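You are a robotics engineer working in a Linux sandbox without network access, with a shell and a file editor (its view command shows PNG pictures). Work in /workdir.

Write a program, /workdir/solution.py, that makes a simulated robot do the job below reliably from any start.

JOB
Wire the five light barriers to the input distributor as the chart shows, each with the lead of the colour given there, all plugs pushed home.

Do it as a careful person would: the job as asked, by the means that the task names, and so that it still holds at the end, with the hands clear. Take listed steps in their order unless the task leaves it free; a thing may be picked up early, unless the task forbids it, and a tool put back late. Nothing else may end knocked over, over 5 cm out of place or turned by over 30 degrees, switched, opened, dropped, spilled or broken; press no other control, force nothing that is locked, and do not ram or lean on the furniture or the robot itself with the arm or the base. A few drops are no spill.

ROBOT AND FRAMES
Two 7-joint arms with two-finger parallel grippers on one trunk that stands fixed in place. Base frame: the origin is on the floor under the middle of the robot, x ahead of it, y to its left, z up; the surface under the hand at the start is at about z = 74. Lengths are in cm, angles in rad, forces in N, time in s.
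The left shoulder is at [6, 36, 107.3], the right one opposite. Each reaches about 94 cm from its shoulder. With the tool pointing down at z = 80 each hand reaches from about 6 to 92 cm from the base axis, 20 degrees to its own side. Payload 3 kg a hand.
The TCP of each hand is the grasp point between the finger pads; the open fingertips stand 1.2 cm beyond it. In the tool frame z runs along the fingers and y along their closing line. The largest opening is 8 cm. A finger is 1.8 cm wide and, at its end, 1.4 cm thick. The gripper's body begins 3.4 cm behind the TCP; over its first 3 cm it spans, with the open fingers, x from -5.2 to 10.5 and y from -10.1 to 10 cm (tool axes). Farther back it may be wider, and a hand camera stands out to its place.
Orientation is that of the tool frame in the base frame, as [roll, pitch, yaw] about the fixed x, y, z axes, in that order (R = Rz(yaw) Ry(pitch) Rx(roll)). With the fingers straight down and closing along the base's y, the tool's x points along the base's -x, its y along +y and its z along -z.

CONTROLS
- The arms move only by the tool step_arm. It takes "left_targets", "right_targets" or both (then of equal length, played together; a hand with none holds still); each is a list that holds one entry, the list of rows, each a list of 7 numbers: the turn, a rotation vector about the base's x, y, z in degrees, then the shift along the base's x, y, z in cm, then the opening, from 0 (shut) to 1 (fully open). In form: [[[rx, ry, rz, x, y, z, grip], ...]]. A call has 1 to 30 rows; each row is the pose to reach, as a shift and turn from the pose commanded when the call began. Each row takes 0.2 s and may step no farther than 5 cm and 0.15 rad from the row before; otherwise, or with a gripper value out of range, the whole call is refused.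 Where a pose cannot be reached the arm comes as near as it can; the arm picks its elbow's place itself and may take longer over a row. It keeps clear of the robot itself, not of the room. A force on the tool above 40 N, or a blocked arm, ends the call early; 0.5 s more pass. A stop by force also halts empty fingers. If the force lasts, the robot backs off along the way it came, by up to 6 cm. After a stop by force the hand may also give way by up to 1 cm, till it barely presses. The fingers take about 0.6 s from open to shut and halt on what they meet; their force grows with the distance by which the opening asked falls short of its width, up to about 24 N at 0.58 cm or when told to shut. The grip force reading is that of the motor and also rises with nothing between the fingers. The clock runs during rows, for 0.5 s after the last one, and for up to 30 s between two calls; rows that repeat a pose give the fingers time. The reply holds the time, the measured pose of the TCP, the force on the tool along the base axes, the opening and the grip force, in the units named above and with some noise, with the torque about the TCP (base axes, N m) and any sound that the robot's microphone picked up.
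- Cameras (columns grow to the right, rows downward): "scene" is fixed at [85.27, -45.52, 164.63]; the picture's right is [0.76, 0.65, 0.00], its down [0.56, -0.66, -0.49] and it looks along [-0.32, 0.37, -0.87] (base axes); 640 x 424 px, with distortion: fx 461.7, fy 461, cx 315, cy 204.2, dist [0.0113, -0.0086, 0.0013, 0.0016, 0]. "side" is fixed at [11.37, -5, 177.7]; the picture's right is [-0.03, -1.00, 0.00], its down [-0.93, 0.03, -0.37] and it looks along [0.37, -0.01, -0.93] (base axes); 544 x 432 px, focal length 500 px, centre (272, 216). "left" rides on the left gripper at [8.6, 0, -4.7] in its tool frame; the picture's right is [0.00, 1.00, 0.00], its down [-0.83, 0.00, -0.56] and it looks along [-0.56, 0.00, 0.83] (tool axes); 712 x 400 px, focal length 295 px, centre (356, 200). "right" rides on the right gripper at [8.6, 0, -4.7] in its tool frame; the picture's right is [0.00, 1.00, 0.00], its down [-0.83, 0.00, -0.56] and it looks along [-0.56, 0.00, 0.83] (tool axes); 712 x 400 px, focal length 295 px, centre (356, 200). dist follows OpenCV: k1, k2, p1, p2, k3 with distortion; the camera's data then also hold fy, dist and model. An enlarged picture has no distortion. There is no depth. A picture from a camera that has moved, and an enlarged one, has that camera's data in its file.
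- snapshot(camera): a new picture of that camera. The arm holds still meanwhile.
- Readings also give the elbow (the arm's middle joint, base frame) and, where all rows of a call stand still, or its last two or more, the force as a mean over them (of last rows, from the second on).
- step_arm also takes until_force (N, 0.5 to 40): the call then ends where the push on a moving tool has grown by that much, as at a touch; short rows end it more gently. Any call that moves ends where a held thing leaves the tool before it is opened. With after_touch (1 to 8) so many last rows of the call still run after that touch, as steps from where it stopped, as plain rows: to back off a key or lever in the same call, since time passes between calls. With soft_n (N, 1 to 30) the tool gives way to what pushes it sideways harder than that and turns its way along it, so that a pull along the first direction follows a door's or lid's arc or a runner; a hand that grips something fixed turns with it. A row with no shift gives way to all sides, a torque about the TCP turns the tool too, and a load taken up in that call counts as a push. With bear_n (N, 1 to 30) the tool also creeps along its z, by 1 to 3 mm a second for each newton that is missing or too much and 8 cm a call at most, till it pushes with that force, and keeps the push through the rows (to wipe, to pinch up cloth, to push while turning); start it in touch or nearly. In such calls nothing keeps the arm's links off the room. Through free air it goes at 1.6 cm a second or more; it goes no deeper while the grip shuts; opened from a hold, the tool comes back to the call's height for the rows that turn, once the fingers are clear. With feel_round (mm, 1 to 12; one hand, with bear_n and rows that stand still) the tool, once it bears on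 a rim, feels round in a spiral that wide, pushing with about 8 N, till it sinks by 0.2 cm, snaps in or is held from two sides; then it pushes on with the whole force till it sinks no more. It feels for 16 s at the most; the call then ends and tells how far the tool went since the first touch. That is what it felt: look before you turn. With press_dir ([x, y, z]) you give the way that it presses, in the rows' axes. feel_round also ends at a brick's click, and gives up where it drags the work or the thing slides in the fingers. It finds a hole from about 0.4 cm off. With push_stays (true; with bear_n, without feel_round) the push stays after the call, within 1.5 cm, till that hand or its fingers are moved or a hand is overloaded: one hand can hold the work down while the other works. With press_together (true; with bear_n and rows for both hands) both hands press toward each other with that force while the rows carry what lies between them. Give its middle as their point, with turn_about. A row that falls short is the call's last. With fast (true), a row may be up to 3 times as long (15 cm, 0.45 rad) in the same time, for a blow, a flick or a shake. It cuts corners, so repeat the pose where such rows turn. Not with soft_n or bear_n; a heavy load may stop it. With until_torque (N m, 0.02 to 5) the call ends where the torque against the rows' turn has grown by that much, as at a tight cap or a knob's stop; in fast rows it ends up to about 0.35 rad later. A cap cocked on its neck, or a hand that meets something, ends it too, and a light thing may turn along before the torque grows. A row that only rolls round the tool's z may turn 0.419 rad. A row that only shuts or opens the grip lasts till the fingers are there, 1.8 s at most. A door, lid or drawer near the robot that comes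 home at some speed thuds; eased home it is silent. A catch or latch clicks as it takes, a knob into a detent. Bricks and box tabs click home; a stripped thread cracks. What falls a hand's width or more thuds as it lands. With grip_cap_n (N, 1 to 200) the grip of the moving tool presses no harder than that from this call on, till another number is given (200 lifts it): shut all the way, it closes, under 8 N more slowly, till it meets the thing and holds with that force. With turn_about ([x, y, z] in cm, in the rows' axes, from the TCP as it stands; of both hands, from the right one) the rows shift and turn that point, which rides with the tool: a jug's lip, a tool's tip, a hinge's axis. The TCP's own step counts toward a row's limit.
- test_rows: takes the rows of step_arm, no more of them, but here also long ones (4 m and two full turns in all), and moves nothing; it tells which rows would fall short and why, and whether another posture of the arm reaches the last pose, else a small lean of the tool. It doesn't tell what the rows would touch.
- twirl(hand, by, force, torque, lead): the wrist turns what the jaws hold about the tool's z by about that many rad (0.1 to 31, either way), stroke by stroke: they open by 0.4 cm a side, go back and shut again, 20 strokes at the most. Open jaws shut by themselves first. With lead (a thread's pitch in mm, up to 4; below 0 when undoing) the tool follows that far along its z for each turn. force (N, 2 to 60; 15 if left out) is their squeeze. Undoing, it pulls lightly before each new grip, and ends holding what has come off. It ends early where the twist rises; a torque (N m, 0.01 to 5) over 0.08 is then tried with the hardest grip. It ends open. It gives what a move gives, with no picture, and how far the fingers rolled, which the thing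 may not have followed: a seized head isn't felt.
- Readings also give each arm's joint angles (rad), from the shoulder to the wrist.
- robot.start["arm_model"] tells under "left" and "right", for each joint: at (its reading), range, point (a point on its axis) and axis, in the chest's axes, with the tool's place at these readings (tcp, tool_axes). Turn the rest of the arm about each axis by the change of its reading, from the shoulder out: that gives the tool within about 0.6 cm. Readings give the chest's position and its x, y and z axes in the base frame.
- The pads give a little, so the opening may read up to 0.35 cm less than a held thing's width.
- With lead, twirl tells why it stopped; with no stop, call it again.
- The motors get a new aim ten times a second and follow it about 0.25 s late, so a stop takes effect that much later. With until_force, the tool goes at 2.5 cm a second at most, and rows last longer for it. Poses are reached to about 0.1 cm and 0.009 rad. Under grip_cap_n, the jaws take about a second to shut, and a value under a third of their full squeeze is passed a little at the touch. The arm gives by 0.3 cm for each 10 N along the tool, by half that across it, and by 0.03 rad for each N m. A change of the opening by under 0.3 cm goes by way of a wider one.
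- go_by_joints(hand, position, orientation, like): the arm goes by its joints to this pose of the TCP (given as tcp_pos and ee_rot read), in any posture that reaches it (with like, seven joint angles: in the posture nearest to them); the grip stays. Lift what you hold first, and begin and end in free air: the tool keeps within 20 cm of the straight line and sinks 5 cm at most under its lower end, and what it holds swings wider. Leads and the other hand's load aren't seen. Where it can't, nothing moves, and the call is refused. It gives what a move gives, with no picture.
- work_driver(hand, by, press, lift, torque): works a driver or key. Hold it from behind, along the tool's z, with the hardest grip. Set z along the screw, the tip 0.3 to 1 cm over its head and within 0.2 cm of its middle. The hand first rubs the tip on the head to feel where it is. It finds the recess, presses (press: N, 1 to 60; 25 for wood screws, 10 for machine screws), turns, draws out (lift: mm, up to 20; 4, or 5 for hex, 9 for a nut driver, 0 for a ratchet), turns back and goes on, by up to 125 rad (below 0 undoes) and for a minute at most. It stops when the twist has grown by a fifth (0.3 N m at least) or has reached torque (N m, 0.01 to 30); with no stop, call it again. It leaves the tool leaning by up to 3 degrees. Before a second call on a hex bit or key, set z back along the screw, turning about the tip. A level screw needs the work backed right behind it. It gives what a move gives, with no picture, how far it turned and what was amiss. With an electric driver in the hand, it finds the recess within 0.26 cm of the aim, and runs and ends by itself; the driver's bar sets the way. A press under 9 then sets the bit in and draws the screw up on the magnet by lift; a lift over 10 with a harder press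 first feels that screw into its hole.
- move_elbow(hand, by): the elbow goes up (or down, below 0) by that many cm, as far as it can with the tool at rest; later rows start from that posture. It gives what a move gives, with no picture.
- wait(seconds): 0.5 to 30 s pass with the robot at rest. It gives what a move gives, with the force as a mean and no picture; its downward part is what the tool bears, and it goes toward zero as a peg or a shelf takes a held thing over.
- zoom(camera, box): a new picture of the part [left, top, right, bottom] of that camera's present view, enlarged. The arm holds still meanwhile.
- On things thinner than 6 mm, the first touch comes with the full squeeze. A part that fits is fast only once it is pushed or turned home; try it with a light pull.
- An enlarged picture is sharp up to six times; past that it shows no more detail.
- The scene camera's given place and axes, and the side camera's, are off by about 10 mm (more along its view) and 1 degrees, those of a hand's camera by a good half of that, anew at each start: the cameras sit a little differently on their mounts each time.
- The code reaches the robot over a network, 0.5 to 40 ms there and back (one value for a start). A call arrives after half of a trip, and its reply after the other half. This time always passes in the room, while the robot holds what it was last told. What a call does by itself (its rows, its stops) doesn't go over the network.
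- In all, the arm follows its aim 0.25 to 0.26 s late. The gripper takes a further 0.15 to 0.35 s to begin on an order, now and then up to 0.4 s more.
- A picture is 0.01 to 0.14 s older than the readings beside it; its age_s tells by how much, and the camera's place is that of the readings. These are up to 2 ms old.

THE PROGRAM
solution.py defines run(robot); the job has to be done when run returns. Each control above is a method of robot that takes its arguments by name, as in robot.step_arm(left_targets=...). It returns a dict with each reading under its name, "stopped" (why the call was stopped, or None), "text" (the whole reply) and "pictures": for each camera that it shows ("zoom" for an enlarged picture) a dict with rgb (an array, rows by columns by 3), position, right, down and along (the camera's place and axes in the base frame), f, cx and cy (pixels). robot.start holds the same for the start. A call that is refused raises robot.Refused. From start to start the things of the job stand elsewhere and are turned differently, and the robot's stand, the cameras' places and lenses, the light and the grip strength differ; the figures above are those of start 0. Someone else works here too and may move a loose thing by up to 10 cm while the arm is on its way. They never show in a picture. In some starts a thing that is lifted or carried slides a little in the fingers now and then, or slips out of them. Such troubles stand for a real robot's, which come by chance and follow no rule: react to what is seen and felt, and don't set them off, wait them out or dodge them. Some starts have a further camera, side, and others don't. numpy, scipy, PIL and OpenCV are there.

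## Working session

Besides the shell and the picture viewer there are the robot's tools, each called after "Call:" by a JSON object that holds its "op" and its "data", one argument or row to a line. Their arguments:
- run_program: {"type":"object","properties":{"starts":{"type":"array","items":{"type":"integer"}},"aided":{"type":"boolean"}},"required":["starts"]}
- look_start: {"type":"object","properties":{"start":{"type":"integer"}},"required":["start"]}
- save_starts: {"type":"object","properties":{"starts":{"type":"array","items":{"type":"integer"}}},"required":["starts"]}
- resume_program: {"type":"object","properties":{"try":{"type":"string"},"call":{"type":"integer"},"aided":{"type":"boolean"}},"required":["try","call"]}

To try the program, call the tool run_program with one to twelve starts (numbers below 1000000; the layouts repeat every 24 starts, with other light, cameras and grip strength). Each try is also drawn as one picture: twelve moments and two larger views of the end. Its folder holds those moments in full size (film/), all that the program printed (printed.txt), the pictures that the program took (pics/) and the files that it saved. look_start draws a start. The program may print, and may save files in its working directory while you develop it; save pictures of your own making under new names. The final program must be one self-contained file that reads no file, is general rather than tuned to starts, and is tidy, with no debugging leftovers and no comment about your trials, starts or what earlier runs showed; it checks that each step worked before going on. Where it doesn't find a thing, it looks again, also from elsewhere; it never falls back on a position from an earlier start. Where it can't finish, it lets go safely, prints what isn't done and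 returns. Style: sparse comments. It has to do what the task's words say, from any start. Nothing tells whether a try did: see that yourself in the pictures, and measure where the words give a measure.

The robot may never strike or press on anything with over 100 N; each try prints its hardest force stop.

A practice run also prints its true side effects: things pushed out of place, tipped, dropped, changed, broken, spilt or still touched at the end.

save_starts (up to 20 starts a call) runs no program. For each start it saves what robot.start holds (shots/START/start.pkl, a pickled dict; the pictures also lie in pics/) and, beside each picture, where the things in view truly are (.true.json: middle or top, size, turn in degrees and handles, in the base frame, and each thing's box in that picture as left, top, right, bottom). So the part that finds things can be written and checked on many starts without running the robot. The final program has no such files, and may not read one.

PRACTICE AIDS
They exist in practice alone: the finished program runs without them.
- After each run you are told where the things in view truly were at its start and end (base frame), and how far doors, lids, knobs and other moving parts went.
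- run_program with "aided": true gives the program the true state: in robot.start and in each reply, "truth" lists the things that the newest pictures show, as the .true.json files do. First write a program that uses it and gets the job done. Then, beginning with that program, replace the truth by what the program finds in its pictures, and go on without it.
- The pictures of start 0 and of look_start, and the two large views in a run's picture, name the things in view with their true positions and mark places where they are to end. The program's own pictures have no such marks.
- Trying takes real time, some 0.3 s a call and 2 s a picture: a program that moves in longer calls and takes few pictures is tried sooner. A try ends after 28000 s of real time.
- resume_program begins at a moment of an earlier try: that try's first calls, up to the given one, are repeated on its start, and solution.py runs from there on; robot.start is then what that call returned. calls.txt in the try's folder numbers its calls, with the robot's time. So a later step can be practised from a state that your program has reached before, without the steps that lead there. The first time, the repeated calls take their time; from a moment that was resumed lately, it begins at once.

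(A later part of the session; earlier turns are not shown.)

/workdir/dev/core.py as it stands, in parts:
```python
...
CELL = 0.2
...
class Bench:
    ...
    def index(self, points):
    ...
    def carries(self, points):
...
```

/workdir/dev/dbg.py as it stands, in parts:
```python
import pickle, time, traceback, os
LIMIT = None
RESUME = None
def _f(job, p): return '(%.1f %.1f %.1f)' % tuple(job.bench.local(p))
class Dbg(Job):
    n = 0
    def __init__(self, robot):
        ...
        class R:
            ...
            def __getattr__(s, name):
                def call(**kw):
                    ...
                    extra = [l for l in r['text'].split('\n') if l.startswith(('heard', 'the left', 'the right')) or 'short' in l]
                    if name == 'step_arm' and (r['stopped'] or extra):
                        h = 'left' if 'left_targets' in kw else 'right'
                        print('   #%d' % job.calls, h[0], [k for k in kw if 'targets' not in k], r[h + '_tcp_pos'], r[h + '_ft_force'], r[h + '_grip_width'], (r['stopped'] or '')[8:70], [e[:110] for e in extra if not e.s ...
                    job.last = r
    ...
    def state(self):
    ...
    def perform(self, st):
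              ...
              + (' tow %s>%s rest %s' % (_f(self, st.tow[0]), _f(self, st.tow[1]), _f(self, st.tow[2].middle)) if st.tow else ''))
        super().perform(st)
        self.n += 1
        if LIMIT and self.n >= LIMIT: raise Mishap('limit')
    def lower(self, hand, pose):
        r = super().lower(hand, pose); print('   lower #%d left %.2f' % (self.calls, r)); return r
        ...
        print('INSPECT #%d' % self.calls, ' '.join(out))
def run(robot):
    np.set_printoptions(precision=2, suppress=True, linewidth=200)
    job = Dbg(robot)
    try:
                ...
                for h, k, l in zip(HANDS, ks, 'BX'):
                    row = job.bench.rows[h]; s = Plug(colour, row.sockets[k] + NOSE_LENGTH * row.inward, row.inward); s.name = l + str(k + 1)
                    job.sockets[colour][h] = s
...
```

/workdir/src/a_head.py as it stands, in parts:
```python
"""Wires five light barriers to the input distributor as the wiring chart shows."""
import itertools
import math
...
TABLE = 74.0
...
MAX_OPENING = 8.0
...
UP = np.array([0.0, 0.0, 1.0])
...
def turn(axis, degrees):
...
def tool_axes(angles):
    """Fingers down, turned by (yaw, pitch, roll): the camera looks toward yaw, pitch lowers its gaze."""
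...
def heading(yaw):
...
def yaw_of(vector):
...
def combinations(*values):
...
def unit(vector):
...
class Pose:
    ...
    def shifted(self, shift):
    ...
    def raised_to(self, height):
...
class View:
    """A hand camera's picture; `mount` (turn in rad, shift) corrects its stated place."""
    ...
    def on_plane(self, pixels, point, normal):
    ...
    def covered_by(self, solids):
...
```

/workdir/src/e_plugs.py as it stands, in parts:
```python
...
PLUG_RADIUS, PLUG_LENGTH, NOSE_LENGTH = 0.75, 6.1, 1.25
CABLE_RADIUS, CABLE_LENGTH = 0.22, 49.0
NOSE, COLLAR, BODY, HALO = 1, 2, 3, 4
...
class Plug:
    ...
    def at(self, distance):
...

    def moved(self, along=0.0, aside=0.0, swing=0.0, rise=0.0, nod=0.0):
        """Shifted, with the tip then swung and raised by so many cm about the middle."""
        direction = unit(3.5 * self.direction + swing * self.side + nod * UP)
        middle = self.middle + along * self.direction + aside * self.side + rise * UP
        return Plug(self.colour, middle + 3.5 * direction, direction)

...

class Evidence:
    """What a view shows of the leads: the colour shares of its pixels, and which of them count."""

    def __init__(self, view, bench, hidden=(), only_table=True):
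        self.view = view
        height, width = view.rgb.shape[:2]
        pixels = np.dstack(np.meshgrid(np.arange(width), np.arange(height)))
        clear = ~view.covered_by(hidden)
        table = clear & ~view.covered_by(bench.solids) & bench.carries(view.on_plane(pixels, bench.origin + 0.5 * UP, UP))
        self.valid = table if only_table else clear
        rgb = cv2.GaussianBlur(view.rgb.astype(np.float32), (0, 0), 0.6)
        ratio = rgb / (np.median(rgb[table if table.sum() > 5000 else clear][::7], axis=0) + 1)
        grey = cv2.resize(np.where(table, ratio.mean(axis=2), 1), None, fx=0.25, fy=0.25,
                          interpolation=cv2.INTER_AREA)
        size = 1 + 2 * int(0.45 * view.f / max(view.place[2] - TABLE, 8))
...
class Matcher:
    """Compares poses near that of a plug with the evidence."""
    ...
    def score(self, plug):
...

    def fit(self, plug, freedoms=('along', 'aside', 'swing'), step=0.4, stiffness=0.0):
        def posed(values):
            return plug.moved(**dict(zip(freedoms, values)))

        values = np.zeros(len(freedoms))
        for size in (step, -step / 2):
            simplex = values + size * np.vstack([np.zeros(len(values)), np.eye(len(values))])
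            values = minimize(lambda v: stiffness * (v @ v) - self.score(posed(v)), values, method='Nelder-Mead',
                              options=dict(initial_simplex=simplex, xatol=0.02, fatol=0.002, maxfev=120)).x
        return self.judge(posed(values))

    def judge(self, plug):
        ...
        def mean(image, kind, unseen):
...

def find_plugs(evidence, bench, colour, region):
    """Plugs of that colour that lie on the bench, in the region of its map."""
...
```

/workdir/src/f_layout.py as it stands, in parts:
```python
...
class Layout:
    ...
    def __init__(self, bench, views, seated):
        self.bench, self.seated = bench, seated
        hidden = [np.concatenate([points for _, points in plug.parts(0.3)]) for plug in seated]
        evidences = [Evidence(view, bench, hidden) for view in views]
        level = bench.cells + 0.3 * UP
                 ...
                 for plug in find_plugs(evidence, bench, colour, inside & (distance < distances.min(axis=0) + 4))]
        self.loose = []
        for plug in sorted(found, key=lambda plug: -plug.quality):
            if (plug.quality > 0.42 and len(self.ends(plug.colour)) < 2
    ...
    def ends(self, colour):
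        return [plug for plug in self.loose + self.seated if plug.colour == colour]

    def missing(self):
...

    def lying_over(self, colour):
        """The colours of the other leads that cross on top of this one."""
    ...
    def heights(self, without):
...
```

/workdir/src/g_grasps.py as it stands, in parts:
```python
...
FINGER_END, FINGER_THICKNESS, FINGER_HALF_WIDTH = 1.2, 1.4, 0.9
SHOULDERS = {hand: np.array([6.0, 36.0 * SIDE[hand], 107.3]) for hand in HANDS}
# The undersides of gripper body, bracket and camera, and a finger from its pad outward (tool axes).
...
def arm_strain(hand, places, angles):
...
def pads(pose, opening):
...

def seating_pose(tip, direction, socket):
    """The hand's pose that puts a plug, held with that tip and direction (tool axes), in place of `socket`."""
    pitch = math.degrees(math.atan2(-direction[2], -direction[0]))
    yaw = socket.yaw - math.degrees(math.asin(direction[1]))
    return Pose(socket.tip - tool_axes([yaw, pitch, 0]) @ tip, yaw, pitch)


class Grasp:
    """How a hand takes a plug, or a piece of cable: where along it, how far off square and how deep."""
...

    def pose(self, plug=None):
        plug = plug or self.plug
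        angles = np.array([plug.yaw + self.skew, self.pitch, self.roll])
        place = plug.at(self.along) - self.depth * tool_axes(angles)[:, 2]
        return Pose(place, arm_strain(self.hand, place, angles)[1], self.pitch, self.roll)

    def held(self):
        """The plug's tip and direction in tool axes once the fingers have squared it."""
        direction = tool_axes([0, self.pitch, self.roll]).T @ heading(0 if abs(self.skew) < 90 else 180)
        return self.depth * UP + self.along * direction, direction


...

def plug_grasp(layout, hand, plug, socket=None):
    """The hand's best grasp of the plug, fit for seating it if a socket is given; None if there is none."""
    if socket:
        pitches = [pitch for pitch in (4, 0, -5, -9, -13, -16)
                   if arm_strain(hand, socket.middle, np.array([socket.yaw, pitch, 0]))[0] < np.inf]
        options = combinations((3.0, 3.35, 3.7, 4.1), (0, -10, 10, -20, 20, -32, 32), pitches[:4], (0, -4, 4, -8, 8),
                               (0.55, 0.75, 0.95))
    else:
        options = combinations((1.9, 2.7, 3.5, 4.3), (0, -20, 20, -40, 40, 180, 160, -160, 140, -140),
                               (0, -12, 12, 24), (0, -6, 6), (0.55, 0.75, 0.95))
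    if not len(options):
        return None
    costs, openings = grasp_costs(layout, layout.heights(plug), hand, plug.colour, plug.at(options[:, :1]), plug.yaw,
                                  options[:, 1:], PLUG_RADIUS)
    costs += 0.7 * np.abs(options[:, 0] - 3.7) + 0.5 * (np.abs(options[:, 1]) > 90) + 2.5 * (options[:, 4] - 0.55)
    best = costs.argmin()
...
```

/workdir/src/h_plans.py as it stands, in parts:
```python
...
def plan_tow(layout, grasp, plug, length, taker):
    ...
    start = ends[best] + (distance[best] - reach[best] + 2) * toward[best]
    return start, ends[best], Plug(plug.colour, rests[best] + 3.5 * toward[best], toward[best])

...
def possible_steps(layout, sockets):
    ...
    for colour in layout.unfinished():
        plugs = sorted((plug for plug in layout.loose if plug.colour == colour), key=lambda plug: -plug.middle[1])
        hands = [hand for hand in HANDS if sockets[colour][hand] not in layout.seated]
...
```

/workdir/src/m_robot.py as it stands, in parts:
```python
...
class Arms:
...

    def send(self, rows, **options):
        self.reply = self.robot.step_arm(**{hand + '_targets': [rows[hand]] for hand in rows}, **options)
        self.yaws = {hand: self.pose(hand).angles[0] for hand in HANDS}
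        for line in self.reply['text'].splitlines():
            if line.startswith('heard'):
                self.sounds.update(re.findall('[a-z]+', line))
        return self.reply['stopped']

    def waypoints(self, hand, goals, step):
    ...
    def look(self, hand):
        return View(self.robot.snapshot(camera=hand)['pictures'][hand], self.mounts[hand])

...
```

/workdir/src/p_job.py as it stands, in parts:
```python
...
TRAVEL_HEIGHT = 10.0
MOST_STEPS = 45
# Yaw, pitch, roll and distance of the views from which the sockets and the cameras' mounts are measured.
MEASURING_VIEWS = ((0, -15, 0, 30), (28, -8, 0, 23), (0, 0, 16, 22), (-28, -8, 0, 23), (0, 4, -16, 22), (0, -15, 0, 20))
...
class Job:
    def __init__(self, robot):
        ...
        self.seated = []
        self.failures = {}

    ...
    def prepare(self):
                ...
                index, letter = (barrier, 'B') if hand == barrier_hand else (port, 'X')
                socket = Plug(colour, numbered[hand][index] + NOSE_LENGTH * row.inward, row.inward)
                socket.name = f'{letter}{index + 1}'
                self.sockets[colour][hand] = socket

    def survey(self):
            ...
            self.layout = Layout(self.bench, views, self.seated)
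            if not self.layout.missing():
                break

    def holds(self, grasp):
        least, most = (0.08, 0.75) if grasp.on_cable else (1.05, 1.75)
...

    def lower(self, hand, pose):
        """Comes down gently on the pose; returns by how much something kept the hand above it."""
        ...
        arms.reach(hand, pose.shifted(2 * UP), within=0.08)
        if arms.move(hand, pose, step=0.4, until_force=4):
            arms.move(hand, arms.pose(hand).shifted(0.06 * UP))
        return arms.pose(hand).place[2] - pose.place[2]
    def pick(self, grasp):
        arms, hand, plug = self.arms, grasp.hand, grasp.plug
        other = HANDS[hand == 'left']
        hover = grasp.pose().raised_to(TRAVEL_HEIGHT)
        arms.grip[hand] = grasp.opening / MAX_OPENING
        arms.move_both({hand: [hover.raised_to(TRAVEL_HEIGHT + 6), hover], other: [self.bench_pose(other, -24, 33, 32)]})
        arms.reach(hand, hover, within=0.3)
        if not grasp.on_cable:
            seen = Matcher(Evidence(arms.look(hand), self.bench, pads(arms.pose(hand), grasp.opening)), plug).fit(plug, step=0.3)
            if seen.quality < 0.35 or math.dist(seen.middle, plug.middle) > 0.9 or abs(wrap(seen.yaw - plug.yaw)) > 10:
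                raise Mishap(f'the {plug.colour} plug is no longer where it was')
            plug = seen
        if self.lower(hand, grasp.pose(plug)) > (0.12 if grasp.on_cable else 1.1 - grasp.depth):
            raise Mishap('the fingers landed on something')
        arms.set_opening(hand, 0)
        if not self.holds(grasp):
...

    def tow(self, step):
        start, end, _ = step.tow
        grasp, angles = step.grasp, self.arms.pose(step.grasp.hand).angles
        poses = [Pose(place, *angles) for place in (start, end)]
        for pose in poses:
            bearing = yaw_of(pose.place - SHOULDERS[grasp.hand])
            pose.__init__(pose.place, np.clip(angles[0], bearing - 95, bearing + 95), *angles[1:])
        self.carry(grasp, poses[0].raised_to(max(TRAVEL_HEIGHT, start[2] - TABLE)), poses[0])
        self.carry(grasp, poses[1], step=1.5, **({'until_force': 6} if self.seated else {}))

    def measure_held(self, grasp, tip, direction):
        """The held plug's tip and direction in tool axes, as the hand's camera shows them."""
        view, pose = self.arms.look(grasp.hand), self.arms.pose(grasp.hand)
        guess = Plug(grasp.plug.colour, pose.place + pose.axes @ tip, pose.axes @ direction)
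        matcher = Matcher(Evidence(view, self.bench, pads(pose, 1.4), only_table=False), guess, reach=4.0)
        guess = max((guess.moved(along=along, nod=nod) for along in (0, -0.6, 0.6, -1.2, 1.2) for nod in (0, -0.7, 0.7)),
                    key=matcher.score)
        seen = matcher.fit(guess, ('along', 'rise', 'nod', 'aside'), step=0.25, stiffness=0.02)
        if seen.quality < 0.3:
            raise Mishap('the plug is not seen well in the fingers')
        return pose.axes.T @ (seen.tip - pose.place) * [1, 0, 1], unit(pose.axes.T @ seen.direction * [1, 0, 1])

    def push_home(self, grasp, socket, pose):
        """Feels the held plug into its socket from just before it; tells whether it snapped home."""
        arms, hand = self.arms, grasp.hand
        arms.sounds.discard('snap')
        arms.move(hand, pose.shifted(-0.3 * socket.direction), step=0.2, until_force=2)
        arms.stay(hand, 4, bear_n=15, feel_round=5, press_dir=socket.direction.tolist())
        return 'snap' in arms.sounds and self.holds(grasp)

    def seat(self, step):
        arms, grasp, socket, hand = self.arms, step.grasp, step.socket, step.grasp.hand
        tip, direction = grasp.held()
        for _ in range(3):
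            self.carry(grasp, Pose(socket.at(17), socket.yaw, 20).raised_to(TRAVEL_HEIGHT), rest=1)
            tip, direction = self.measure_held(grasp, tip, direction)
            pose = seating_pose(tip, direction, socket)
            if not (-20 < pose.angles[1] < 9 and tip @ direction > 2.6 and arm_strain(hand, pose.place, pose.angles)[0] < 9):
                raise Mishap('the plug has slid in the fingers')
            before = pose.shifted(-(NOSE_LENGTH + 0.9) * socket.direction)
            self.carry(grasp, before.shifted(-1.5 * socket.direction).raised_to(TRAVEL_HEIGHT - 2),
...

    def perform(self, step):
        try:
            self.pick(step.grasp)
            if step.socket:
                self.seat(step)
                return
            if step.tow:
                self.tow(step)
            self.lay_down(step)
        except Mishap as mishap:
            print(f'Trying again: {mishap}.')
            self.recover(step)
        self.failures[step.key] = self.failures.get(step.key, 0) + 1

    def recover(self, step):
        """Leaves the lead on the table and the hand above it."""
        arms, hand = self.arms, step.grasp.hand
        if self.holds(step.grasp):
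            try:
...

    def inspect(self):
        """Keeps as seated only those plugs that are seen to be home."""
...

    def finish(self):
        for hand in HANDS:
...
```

```bash
cd /workdir; cp -r src /tmp/src_v1; python3 - <<'EOF'
import re
def sub(f,a,b,n=1):
    s=open(f).read(); assert a in s,(f,a); open(f,'w').write(s.replace(a,b,n))
E='src/e_plugs.py'
sub(E,'''class Evidence:
    """What a view shows of the leads: the colour shares of its pixels, and which of them count."""

    def __init__(self, view, bench, hidden=(), only_table=True):
''','''class Socket(Plug):
    """A socket, as the plug that belongs in it lies when it is home."""

    def __init__(self, name, colour, mouth, inward):
        super().__init__(colour, mouth + NOSE_LENGTH * inward, inward)
        self.name = name


class Evidence:
    """What a view shows of the leads: the colour shares of those pixels that have the table behind them."""

    def __init__(self, view, bench, hidden=()):
''')
sub(E,'''        clear = ~view.covered_by(hidden)
        table = clear & ~view.covered_by(bench.solids) & bench.carries(view.on_plane(pixels, bench.origin + 0.5 * UP, UP))
        self.valid = table if only_table else clear
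        rgb = cv2.GaussianBlur(view.rgb.astype(np.float32), (0, 0), 0.6)
        ratio = rgb / (np.median(rgb[table if table.sum() > 5000 else clear][::7], axis=0) + 1)
        grey = cv2.resize(np.where(table, ratio.mean(axis=2), 1), None, fx=0.25, fy=0.25,
''','''        self.valid = (~view.covered_by([*hidden, *bench.solids])
                      & bench.carries(view.on_plane(pixels, bench.origin + 0.5 * UP, UP)))
        rgb = cv2.GaussianBlur(view.rgb.astype(np.float32), (0, 0), 0.6)
        ratio = rgb / (np.median(rgb[self.valid | (self.valid.sum() < 5000)][::7], axis=0) + 1)
        grey = cv2.resize(np.where(self.valid, ratio.mean(axis=2), 1), None, fx=0.25, fy=0.25,
''')
sub(E,'''    def moved(self, along=0.0, aside=0.0, swing=0.0, rise=0.0, nod=0.0):
        """Shifted, with the tip then swung and raised by so many cm about the middle."""
        direction = unit(3.5 * self.direction + swing * self.side + nod * UP)
        middle = self.middle + along * self.direction + aside * self.side + rise * UP
''','''    def moved(self, along=0.0, aside=0.0, swing=0.0):
        """Shifted, with the tip then swung by so many cm about the middle."""
        direction = unit(3.5 * self.direction + swing * self.side)
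        middle = self.middle + along * self.direction + aside * self.side
''')
sub(E,'''    def fit(self, plug, freedoms=('along', 'aside', 'swing'), step=0.4, stiffness=0.0):
        def posed(values):
            return plug.moved(**dict(zip(freedoms, values)))

        values = np.zeros(len(freedoms))
        for size in (step, -step / 2):
            simplex = values + size * np.vstack([np.zeros(len(values)), np.eye(len(values))])
            values = minimize(lambda v: stiffness * (v @ v) - self.score(posed(v)), values, method='Nelder-Mead',
                              options=dict(initial_simplex=simplex, xatol=0.02, fatol=0.002, maxfev=120)).x
        return self.judge(posed(values))
''','''    def fit(self, plug, step=0.4):
        values = np.zeros(3)
        for size in (step, -step / 2):
            simplex = values + size * np.vstack([np.zeros(3), np.eye(3)])
            values = minimize(lambda v: -self.score(plug.moved(*v)), values, method='Nelder-Mead',
                              options=dict(initial_simplex=simplex, xatol=0.02, fatol=0.002, maxfev=120)).x
        return self.judge(plug.moved(*values))
''')
sub(E,'''def find_plugs(''','''def gap_at(evidence, socket):
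    """How far the plug in the socket stands out from home; None if no plug of its colour is seen there."""
    matcher = Matcher(evidence, socket)
    matcher.gains = {BODY: matcher.gains[BODY]}
    gap, aside = max(combinations(np.arange(-0.3, 1.6, 0.1), (0, -0.1, 0.1, -0.2, 0.2)),
                     key=lambda shift: matcher.score(socket.moved(-shift[0], shift[1])))
    return gap if matcher.judge(socket.moved(-gap, aside)).quality > 0.3 else None


def find_plugs(''')

L='src/f_layout.py'
sub(L,'''    def lying_over(self, colour):''','''    def guess_missing(self):
        """Puts a stand-in for each unseen plug where its cable would end if it ran straight on."""
        for colour in self.missing():
            course = self.traces.get(colour, [])
            if len(course) > 30:
                direction = unit(course[-1] - course[-20])
                rest = max(CABLE_LENGTH - np.linalg.norm(np.diff(course[::5], axis=0), axis=1).sum(), 1)
                self.traces[colour] = np.vstack([course, course[-1] + np.outer(np.arange(CELL, rest, CELL), direction)])
                self.unseen.append(Plug(colour, self.traces[colour][-1] + PLUG_LENGTH * direction + PLUG_RADIUS * UP,
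                                        direction))

    def lying_over(self, colour):''')
sub(L,"        self.bench, self.seated = bench, seated\n","        self.bench, self.seated = bench, seated\n        self.loose, self.unseen = [], []\n")
sub(L,"        self.loose = []\n        for plug in sorted","        for plug in sorted")
sub(L,"for plug in self.loose + self.seated if plug.colour == colour]","for plug in self.loose + self.seated + self.unseen if plug.colour == colour]")

G='src/g_grasps.py'
sub(G,"(0.55, 0.75, 0.95))\n    else","(0.68, 0.82, 0.96))\n    else")
sub(G,"(0, -6, 6), (0.55, 0.75, 0.95))","(0, -6, 6), (0.68, 0.82, 0.96))")
sub(G,"2.5 * (options[:, 4] - 0.55)","3.5 * (options[:, 4] - 0.68)")
sub(G,"    if not len(options):\n        return None\n    costs, openings = grasp_costs(layout, layout.heights(plug)","    if plug in layout.unseen or not len(options):\n        return None\n    costs, openings = grasp_costs(layout, layout.heights(plug)")
sub(G,'''def seating_pose(tip, direction, socket):
    """The hand's pose that puts a plug, held with that tip and direction (tool axes), in place of `socket`."""
    pitch = math.degrees(math.atan2(-direction[2], -direction[0]))
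    yaw = socket.yaw - math.degrees(math.asin(direction[1]))
    return Pose(socket.tip - tool_axes([yaw, pitch, 0]) @ tip, yaw, pitch)


''','')
sub(G,'''    def pose(self, plug=None):
        plug = plug or self.plug
        angles = np.array([plug.yaw + self.skew, self.pitch, self.roll])
        place = plug.at(self.along) - self.depth * tool_axes(angles)[:, 2]
        return Pose(place, arm_strain(self.hand, place, angles)[1], self.pitch, self.roll)

    def held(self):
        """The plug's tip and direction in tool axes once the fingers have squared it."""
        direction = tool_axes([0, self.pitch, self.roll]).T @ heading(0 if abs(self.skew) < 90 else 180)
        return self.depth * UP + self.along * direction, direction
''','''    def pose(self, plug, skew, roll):
        angles = np.array([plug.yaw + skew, self.pitch, roll])
        place = plug.at(self.along) - self.depth * tool_axes(angles)[:, 2]
        return Pose(place, arm_strain(self.hand, place, angles)[1], self.pitch, roll)

    def taking_pose(self):
        return self.pose(self.plug, self.skew, self.roll)

    def seating_pose(self, socket):
        """The pose at which the plug, squared by the fingers, is home."""
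        return self.pose(socket, 0, 0)
''')
H='src/h_plans.py'
sub(H,"        plugs = sorted((plug for plug in layout.loose if plug.colour == colour), key=lambda plug: -plug.middle[1])",
"        plugs = sorted((plug for plug in layout.ends(colour) if plug not in layout.seated),\n                       key=lambda plug: -plug.middle[1])")
sub(H,"    return start, ends[best], Plug(","    return start, ends[best], Plug(")

M='src/m_robot.py'
sub(M,'''    def send(self, rows, **options):
        self.reply = self.robot.step_arm(**{hand + '_targets': [rows[hand]] for hand in rows}, **options)
        self.yaws = {hand: self.pose(hand).angles[0] for hand in HANDS}
        for line in self.reply['text'].splitlines():
            if line.startswith('heard'):
                self.sounds.update(re.findall('[a-z]+', line))
        return self.reply['stopped']
''','''    def listen(self, reply):
        for line in reply['text'].splitlines():
            if line.startswith('heard'):
                self.sounds.update(re.findall('[a-z]+', line))
        return reply

    def send(self, rows, **options):
        self.reply = self.listen(self.robot.step_arm(**{hand + '_targets': [rows[hand]] for hand in rows}, **options))
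        self.yaws = {hand: self.pose(hand).angles[0] for hand in HANDS}
        return self.reply['stopped']
''')
sub(M,"View(self.robot.snapshot(camera=hand)['pictures'][hand]","View(self.listen(self.robot.snapshot(camera=hand))['pictures'][hand]")

P='src/p_job.py'
sub(P,'''                socket = Plug(colour, numbered[hand][index] + NOSE_LENGTH * row.inward, row.inward)
                socket.name = f'{letter}{index + 1}'
                self.sockets[colour][hand] = socket
''','''                self.sockets[colour][hand] = Socket(f'{letter}{index + 1}', colour, numbered[hand][index], row.inward)
''')
sub(P,'''            if not self.layout.missing():
                break
''','''            if not self.layout.missing():
                return
        self.layout.guess_missing()
''')
sub(P,'''        if arms.move(hand, pose, step=0.4, until_force=4):
''','''        slowing = [pose.shifted(height * UP) for height in (0.65, 0.45, 0.3, 0.2, 0.1, 0.04, 0)]
        if arms.move(hand, *slowing, step=0.3, until_force=4):
''')
sub(P,"grasp.pose().raised_to(TRAVEL_HEIGHT)","grasp.taking_pose().raised_to(TRAVEL_HEIGHT)")
sub(P,'''            seen = Matcher(Evidence(arms.look(hand), self.bench, pads(arms.pose(hand), grasp.opening)), plug).fit(plug, step=0.3)
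''','''            evidence = Evidence(arms.look(hand), self.bench, pads(arms.pose(hand), grasp.opening))
            seen = Matcher(evidence, plug).fit(plug, step=0.3)
''')
sub(P,'''            plug = seen
        if self.lower(hand, grasp.pose(plug)) > (0.12 if grasp.on_cable else 1.1 - grasp.depth):
            raise Mishap('the fingers landed on something')
''','''            grasp.plug = seen
        grasp.depth += self.lower(hand, grasp.taking_pose())
        if grasp.depth > (1.17 if grasp.on_cable else 1.1):
            raise Mishap('the fingers landed on something')
''')
s=open(P).read()
a=s.index("    def tow(self, step):"); b=s.index("    def perform(self, step):")
s=s[:a]+'''    def tow(self, step):
        grasp = step.grasp
        yaw, pitch, roll = self.arms.pose(grasp.hand).angles
        start, end = (Pose(place, np.clip(yaw, *yaw_of(place - SHOULDERS[grasp.hand]) + np.array([-95, 95])), pitch, roll)
                      for place in step.tow[:2])
        self.carry(grasp, start.raised_to(max(TRAVEL_HEIGHT, start.place[2] - TABLE)), start)
        self.carry(grasp, end, step=1.5, **({'until_force': 6} if self.seated else {}))

    def push_home(self, grasp, socket, search):
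        """Feels the held plug into its socket from just before it; tells whether it snapped home."""
        arms, hand = self.arms, grasp.hand
        arms.sounds.discard('snap')
        arms.move(hand, grasp.seating_pose(socket).shifted(-0.3 * socket.direction), step=0.2, until_force=2)
        arms.stay(hand, 4, bear_n=15, feel_round=search, press_dir=socket.direction.tolist())
        return 'snap' in arms.sounds and self.holds(grasp)

    def seat(self, step):
        arms, grasp, socket, hand = self.arms, step.grasp, step.socket, step.grasp.hand
        before = grasp.seating_pose(socket).shifted(-(NOSE_LENGTH + 0.9) * socket.direction)
        approach = before.shifted(-1.5 * socket.direction)
        self.carry(grasp, before.shifted(-10 * socket.direction).raised_to(TRAVEL_HEIGHT))
        self.carry(grasp, approach.raised_to(TRAVEL_HEIGHT - 2), approach, step=2.0)
        for search in (5, 10):
            self.carry(grasp, before, within=0.06, step=0.7)
            if self.push_home(grasp, socket, search):
                self.seated.append(socket)
                self.let_go(hand)
                return
        self.carry(grasp, approach, approach.raised_to(TRAVEL_HEIGHT), step=1.0)
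        raise Mishap(f'the {socket.colour} plug did not snap into {socket.name}')

    def press_in(self, hand, socket, gap):
        """Takes hold of a plug that stands in its socket and pushes it as far as it goes."""
        arms = self.arms
        pitch = next(iter(seating_pitches(hand, socket)), SEATING_PITCHES[-1])
        grasp = Grasp(hand, socket.moved(-gap), 3.7, 0, pitch, 0, 0.6, 2.4, 0)
        pose = grasp.taking_pose()
        arms.grip[hand] = grasp.opening / MAX_OPENING
        self.bring(hand, pose.shifted(-4 * socket.direction).raised_to(TRAVEL_HEIGHT + 2), pose.shifted(3 * UP))
        if self.lower(hand, pose) < 0.4:
            arms.set_opening(hand, 0)
            if self.holds(grasp):
                arms.stay(hand, 10, bear_n=15, press_dir=socket.direction.tolist())
        self.let_go(hand)

'''+s[b:]
a=s.index("    def inspect(self):"); b=s.index("    def finish(self):")
s=s[:a]+'''    def gaps(self):
        """For each hand and socket that shows its plug, how far that stands out from home."""
        self.arms.grip = dict.fromkeys(HANDS, 1.0)
        views = self.look_from({hand: Pose(row.centre - 2 * row.inward + 17 * UP, row.yaw)
                                for hand, row in self.bench.rows.items()})
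        evidences = {hand: Evidence(view, self.bench) for hand, view in views.items()}
        gaps = {(hand, sockets[hand]): gap_at(evidences[hand], sockets[hand])
                for hand in HANDS for sockets in self.sockets.values()}
        return {key: gap for key, gap in gaps.items() if gap is not None}

    def inspect(self):
        """Presses in each plug that is in its socket but maybe not home, and counts as seated only what is seen so."""
        gaps = self.gaps()
        doubtful = [(hand, socket, gap) for (hand, socket), gap in gaps.items() if gap > HOME_GAP or socket not in self.seated]
        for hand, socket, gap in doubtful:
            self.press_in(hand, socket, gap)
        if doubtful:
            gaps = self.gaps()
        self.seated = [socket for (_, socket), gap in gaps.items() if gap <= HOME_GAP]
        self.arms.sounds.clear()

    def wire(self):
        for _ in range(MOST_STEPS):
            self.survey()
            steps = list(possible_steps(self.layout, self.sockets))
            step = min(steps, key=lambda step: step.cost + 4 * self.failures.get(step.key, 0), default=None)
            if not (step and self.perform(step)) or len(self.seated) == 10 or 'pop' in self.arms.sounds:
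                self.inspect()
            if len(self.seated) == 10:
                return

'''+s[b:]
s=s.replace('''    def perform(self, step):
        try:
            self.pick(step.grasp)
            if step.socket:
                self.seat(step)
                return
            if step.tow:
                self.tow(step)
            self.lay_down(step)
        except Mishap as mishap:
            print(f'Trying again: {mishap}.')
            self.recover(step)
        self.failures[step.key] = self.failures.get(step.key, 0) + 1
''','''    def perform(self, step):
        """Tells whether the step went as planned."""
        self.attempts[step.key] += 1
        try:
            self.pick(step.grasp)
            if step.socket:
                self.seat(step)
                self.attempts[step.key] = 0
                return True
            if step.tow:
                self.tow(step)
            self.lay_down(step)
            return True
        except Mishap as mishap:
            print(f'Trying again: {mishap}.')
            self.recover(step)
            return False
''').replace("self.failures.get(step.key, 0)","self.attempts[step.key]").replace("self.failures = {}","self.attempts = collections.Counter()")
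s=s.replace('''        other = HANDS[hand == 'left']
        hover = grasp.taking_pose().raised_to(TRAVEL_HEIGHT)
        arms.grip[hand] = grasp.opening / MAX_OPENING
        arms.move_both({hand: [hover.raised_to(TRAVEL_HEIGHT + 6), hover], other: [self.bench_pose(other, -24, 33, 32)]})
        arms.reach(hand, hover, within=0.3)
''','''        hover = grasp.taking_pose().raised_to(TRAVEL_HEIGHT)
        arms.grip[hand] = grasp.opening / MAX_OPENING
        self.bring(hand, hover.raised_to(TRAVEL_HEIGHT + 6), hover)
''').replace('''    def lower(self, hand, pose):''','''    def bring(self, hand, *goals):
        """Takes one hand to its work and the other out of the way."""
        other = HANDS[hand == 'left']
        self.arms.move_both({hand: goals, other: [self.bench_pose(other, -24, 33, 32)]})
        self.arms.reach(hand, goals[-1], within=0.3)

    def lower(self, hand, pose):''').replace("MOST_STEPS = 45\n","HOME_GAP = 0.35\nMOST_STEPS = 45\n")
open(P,'w').write(s)
sub('src/a_head.py','import itertools','import collections\nimport itertools')
sub(G,'''        pitches = [pitch for pitch in (4, 0, -5, -9, -13, -16)
                   if arm_strain(hand, socket.middle, np.array([socket.yaw, pitch, 0]))[0] < np.inf]
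        options = combinations((3.0, 3.35, 3.7, 4.1), (0, -10, 10, -20, 20, -32, 32), pitches[:4], (0, -4, 4, -8, 8),
                               (0.68, 0.82, 0.96))''','''        options = combinations((3.0, 3.35, 3.7, 4.1), (0, -10, 10, -20, 20, -32, 32), seating_pitches(hand, socket)[:4],
                               (0, -4, 4, -8, 8), (0.68, 0.82, 0.96))''')
sub(G,'''def plug_grasp(''','''def seating_pitches(hand, socket):
    """The pitches at which the hand reaches the socket."""
    return [pitch for pitch in SEATING_PITCHES
            if arm_strain(hand, socket.middle, np.array([socket.yaw, pitch, 0]))[0] < np.inf]


def plug_grasp(''')
sub(G,"SHOULDERS = {","SEATING_PITCHES = (0, 4, -5, -9, -13, -16)\nSHOULDERS = {")

D='dev/dbg.py'
s=open(D).read()
a=s.index("    def measure_held("); b=s.index("def run(robot):")
s=s[:a]+'''    def truth_held(self, grasp, tag):
        if not AIDED or grasp.on_cable: return
        r = self.arms.robot.snapshot(camera=grasp.hand); pose = self.arms.pose(grasp.hand)
        ts = [t for t in (r.get('truth') or []) if t['name'] == grasp.plug.colour + ' plug']
        if not ts: print('   truth', tag, 'none'); return
        t = min(ts, key=lambda t: math.dist(t['centre'], pose.place))
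        sign = 1 if abs(grasp.skew) < 90 else -1
        want = pose.place + grasp.depth * pose.axes[:, 2] + sign * (grasp.along - 2.65) * heading(pose.angles[0])
        e = (np.array(t['centre']) - want) @ turn('z', pose.angles[0])
        print('   truth %s err %.2f %.2f %.2f tilt %s span %s w %.2f' % (tag, *e, t['tilt'], t['foot_top_z'], self.arms.opening(grasp.hand)))
    def push_home(self, grasp, socket, search):
        self.truth_held(grasp, 'before')
        t = self.arms.reply['clock']
        r = super().push_home(grasp, socket, search)
        print('   push #%d' % self.calls, r, 'off', np.round(self.arms.pose(grasp.hand).place - grasp.seating_pose(socket).place, 2), 'w', self.arms.opening(grasp.hand), 'took %.1f' % (self.arms.reply['clock'] - t))
        return r
    def pick(self, grasp):
        super().pick(grasp); self.truth_held(grasp, 'lifted')
    def gaps(self):
        self.state()
        judge = Matcher.judge; out = []
        def spy(m, plug):
            s = judge(m, plug); out.append('%.2f' % s.quality); return s
        Matcher.judge = spy
        g = super().gaps(); Matcher.judge = judge
        print('GAPS #%d' % self.calls, ' '.join('%s %.1f' % (s.name, v) for (h, s), v in g.items()), '| q', ' '.join(out))
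        return g
    def press_in(self, hand, socket, gap):
        print('PRESS_IN', socket.name, gap); super().press_in(hand, socket, gap)
'''+s[b:]
s=s.replace("RESUME = None\n","RESUME = None\nAIDED = False\n").replace("def run(robot):\n","def run(robot):\n    global AIDED; AIDED = 'truth' in robot.start\n")
s=s.replace("s = Plug(colour, row.sockets[k] + NOSE_LENGTH * row.inward, row.inward); s.name = l + str(k + 1)","s = Socket(l + str(k + 1), colour, row.sockets[k], row.inward)")
s=s.replace("""        super().perform(st)
        self.n += 1
        if LIMIT and self.n >= LIMIT: raise Mishap('limit')
""","""        r = super().perform(st)
        self.n += 1
        if LIMIT and self.n >= LIMIT: raise Mishap('limit')
        return r
""").replace("LIMIT = None","LIMIT = 26")
s=s.replace("if name == 'step_arm' and (r['stopped'] or extra):","if name == 'step_arm' and (r['stopped'] or extra) and not (kw.get('until_force') == 2 and 'as much' in (r['stopped'] or '') and len(extra) == 0):")
s=s.replace("(r['stopped'] or '')[8:70], [e[:110] for e in extra if not e.startswith('stopped')]","(r['stopped'] or '')[8:75], [e.replace('tool went since the first touch','')[:110] for e in extra if not e.startswith('stopped')]")
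open(D,'w').write(s)
EOF
dev/build.sh dev/dbg.py; cd dev; python3 t5.py 2>&1 | tail -5; python3 t6.py 2>&1 | tail -26
```

```text
0 2.1s seats 8 1.1 green/right/lay (-2 -36 1) s3.5 k0 p0 r0 d0.68 c0.1 tow (-19 -12 36)>(-27 -30 36) rest (-13 1 1) lay [-21. -32.] -90 {'bla': ['yel']}
1 1.6s seats 9 1.1 green/left/lay (-7 34 1) s3.5 k0 p0 r0 d0.68 c0.1 tow (-18 11 36)>(-27 38 36) rest (-16 5 1) lay [-24.  36.] 60 {'red': ['yel']}
2 1.5s seats 9 1.1 green/left/lay (-6 33 1) s3.5 k0 p0 r0 d0.68 c0.1 tow (-16 10 36)>(-27 38 36) rest (-15 6 1) lay [-24.  32.] 60 {'red': ['bla'], 'yel': ['bla']}
3 1.9s seats 7 1.0 red/left/lay (-5 26 1) s3.5 k-160 p-12 r0 d0.68 c1.9 lay [-18.  20.] -90 {'bla': ['blu']}
4 1.4s seats 8 1.1 yellow/left/lay (-11 39 1) s3.5 k0 p0 r0 d0.68 c0.1 tow (-16 15 36)>(-27 38 36) rest (-12 7 1) lay [-24.  38.] 90 {'bla': ['blu']}
5 1.3s seats 9 3.1 green/left/lay (-6 31 1) s3.5 k0 p0 r0 d0.68 c0.1 tow (-23 23 13)>(-27 38 13) rest (-13 -9 1) lay [-20.  38.] 90 {'red': ['yel'], 'gre': ['red']}
6 1.7s seats 8 1.1 green/right/lay (-9 -37 1) s3.5 k0 p0 r0 d0.68 c0.1 tow (-20 -14 36)>(-27 -30 36) rest (-13 1 1) lay [-18. -38.] -90 {'bla': ['blu']}
7 1.5s seats 8 1.1 red/right/lay (-7 -39 1) s3.5 k0 p0 r0 d0.68 c0.1 tow (-16 -15 36)>(-27 -38 36) rest (-12 -7 1) lay [-15. -38.] -90 {'yel': ['blu'], 'gre': ['blu'], 'blu': ['bla']}
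8 1.1s seats 8 1.1 red/left/lay (-6 35 1) s3.5 k0 p0 r0 d0.68 c0.1 tow (-15 11 36)>(-27 38 36) rest (-13 7 1) lay [-24.  30.] 90 {'gre': ['red']}
9 1.9s seats 7 1.1 green/right/lay (-4 -38 1) s3.5 k0 p0 r0 d0.68 c0.1 tow (-19 -14 36)>(-27 -34 36) rest (-14 -2 1) lay [-16. -30.] -90 {'yel': ['bla', 'red'], 'blu': ['bla']}
10 1.4s seats 8 1.4 red/left/lay (-4 26 1) s3.5 k20 p24 r0 d0.82 c2.8 lay [-24.  20.] 90 {'gre': ['red'], 'bla': ['blu']}
11 1.8s seats 8 1.1 red/right/lay (-8 -38 1) s3.5 k0 p0 r0 d0.68 c0.1 tow (-20 -15 36)>(-27 -38 36) rest (-17 -5 1) lay [-24. -38.] -90 {}
12 1.4s seats 9 3.1 green/right/lay (-6 -38 1) s3.5 k0 p0 r0 d0.68 c0.1 tow (-20 -20 28)>(-27 -38 28) rest (-13 -1 1) lay [-24. -38.] -90 {'gre': ['red']}
13 1.5s seats 8 1.1 green/right/lay (-9 -20 1) s3.5 k140 p0 r0 d0.68 c2.2 lay [-20.   6.] 120 {'red': ['gre'], 'yel': ['bla']}
14 1.8s seats 7 1.2 red/left/lay (-5 26 1) s2.7 k-160 p-12 r0 d0.68 c2.5 lay [-22.  20.] -120 {'yel': ['gre'], 'gre': ['yel']}
15 1.8s seats 8 1.1 yellow/left/lay (-16 37 1) s3.5 k0 p0 r0 d0.68 c0.1 tow (-16 15 36)>(-27 38 36) rest (-13 7 1) lay [-19.  38.] 90 {'gre': ['yel'], 'bla': ['yel', 'red']}
16 1.7s seats 8 1.1 green/left/lay (-12 34 1) s3.5 k0 p0 r0 d0.68 c0.1 tow (-15 11 36)>(-27 38 36) rest (-13 7 1) lay [-15.  38.] 90 {'bla': ['gre', 'red']}
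17 0.9s seats 10 12.4 green/left/seat (-8 31 1) s3.7 k0 p0 r0 d0.68 c0.0  {'red': ['gre'], 'yel': ['bla', 'gre'], 'bla': ['gre']}
18 1.4s seats 9 1.3 green/left/lay (-5 29 1) s3.5 k0 p12 r0 d0.68 c0.6 tow (-17 5 36)>(-27 28 36) rest (-14 -4 1) lay [-24.  38.] 90 {'blu': ['bla']}
19 1.6s seats 8 1.4 green/left/lay (-6 24 1) s3.5 k-140 p-12 r0 d0.68 c2.7 lay [-24.  14.] -90 {'red': ['bla', 'yel'], 'bla': ['blu']}
20 2.2s seats 7 1.1 yellow/left/lay (-16 34 1) s3.5 k0 p0 r0 d0.68 c0.1 tow (-16 14 36)>(-27 38 36) rest (-13 7 1) lay [-16.  38.] 90 {'red': ['bla', 'gre'], 'gre': ['yel']}
21 1.7s seats 8 1.1 green/left/lay (-4 30 1) s3.5 k0 p0 r0 d0.68 c0.1 tow (-20 18 20)>(-27 38 20) rest (-13 -5 1) lay [-19.  32.] 90 {'red': ['gre'], 'blu': ['bla']}
22 1.4s seats 9 1.5 green/left/lay (-2 32 1) s3.5 k0 p0 r-6 d0.82 c1.0 tow (-21 20 20)>(-27 38 20) rest (-13 -5 1) lay [-24.  38.] 60 {}
23 1.9s seats 8 1.3 red/left/lay (-1 33 1) s3.5 k180 p0 r0 d0.68 c0.6 tow (-16 13 36)>(-27 38 36) rest (-13 7 1) lay [-24.  38.] -90 {'gre': ['red']}
```

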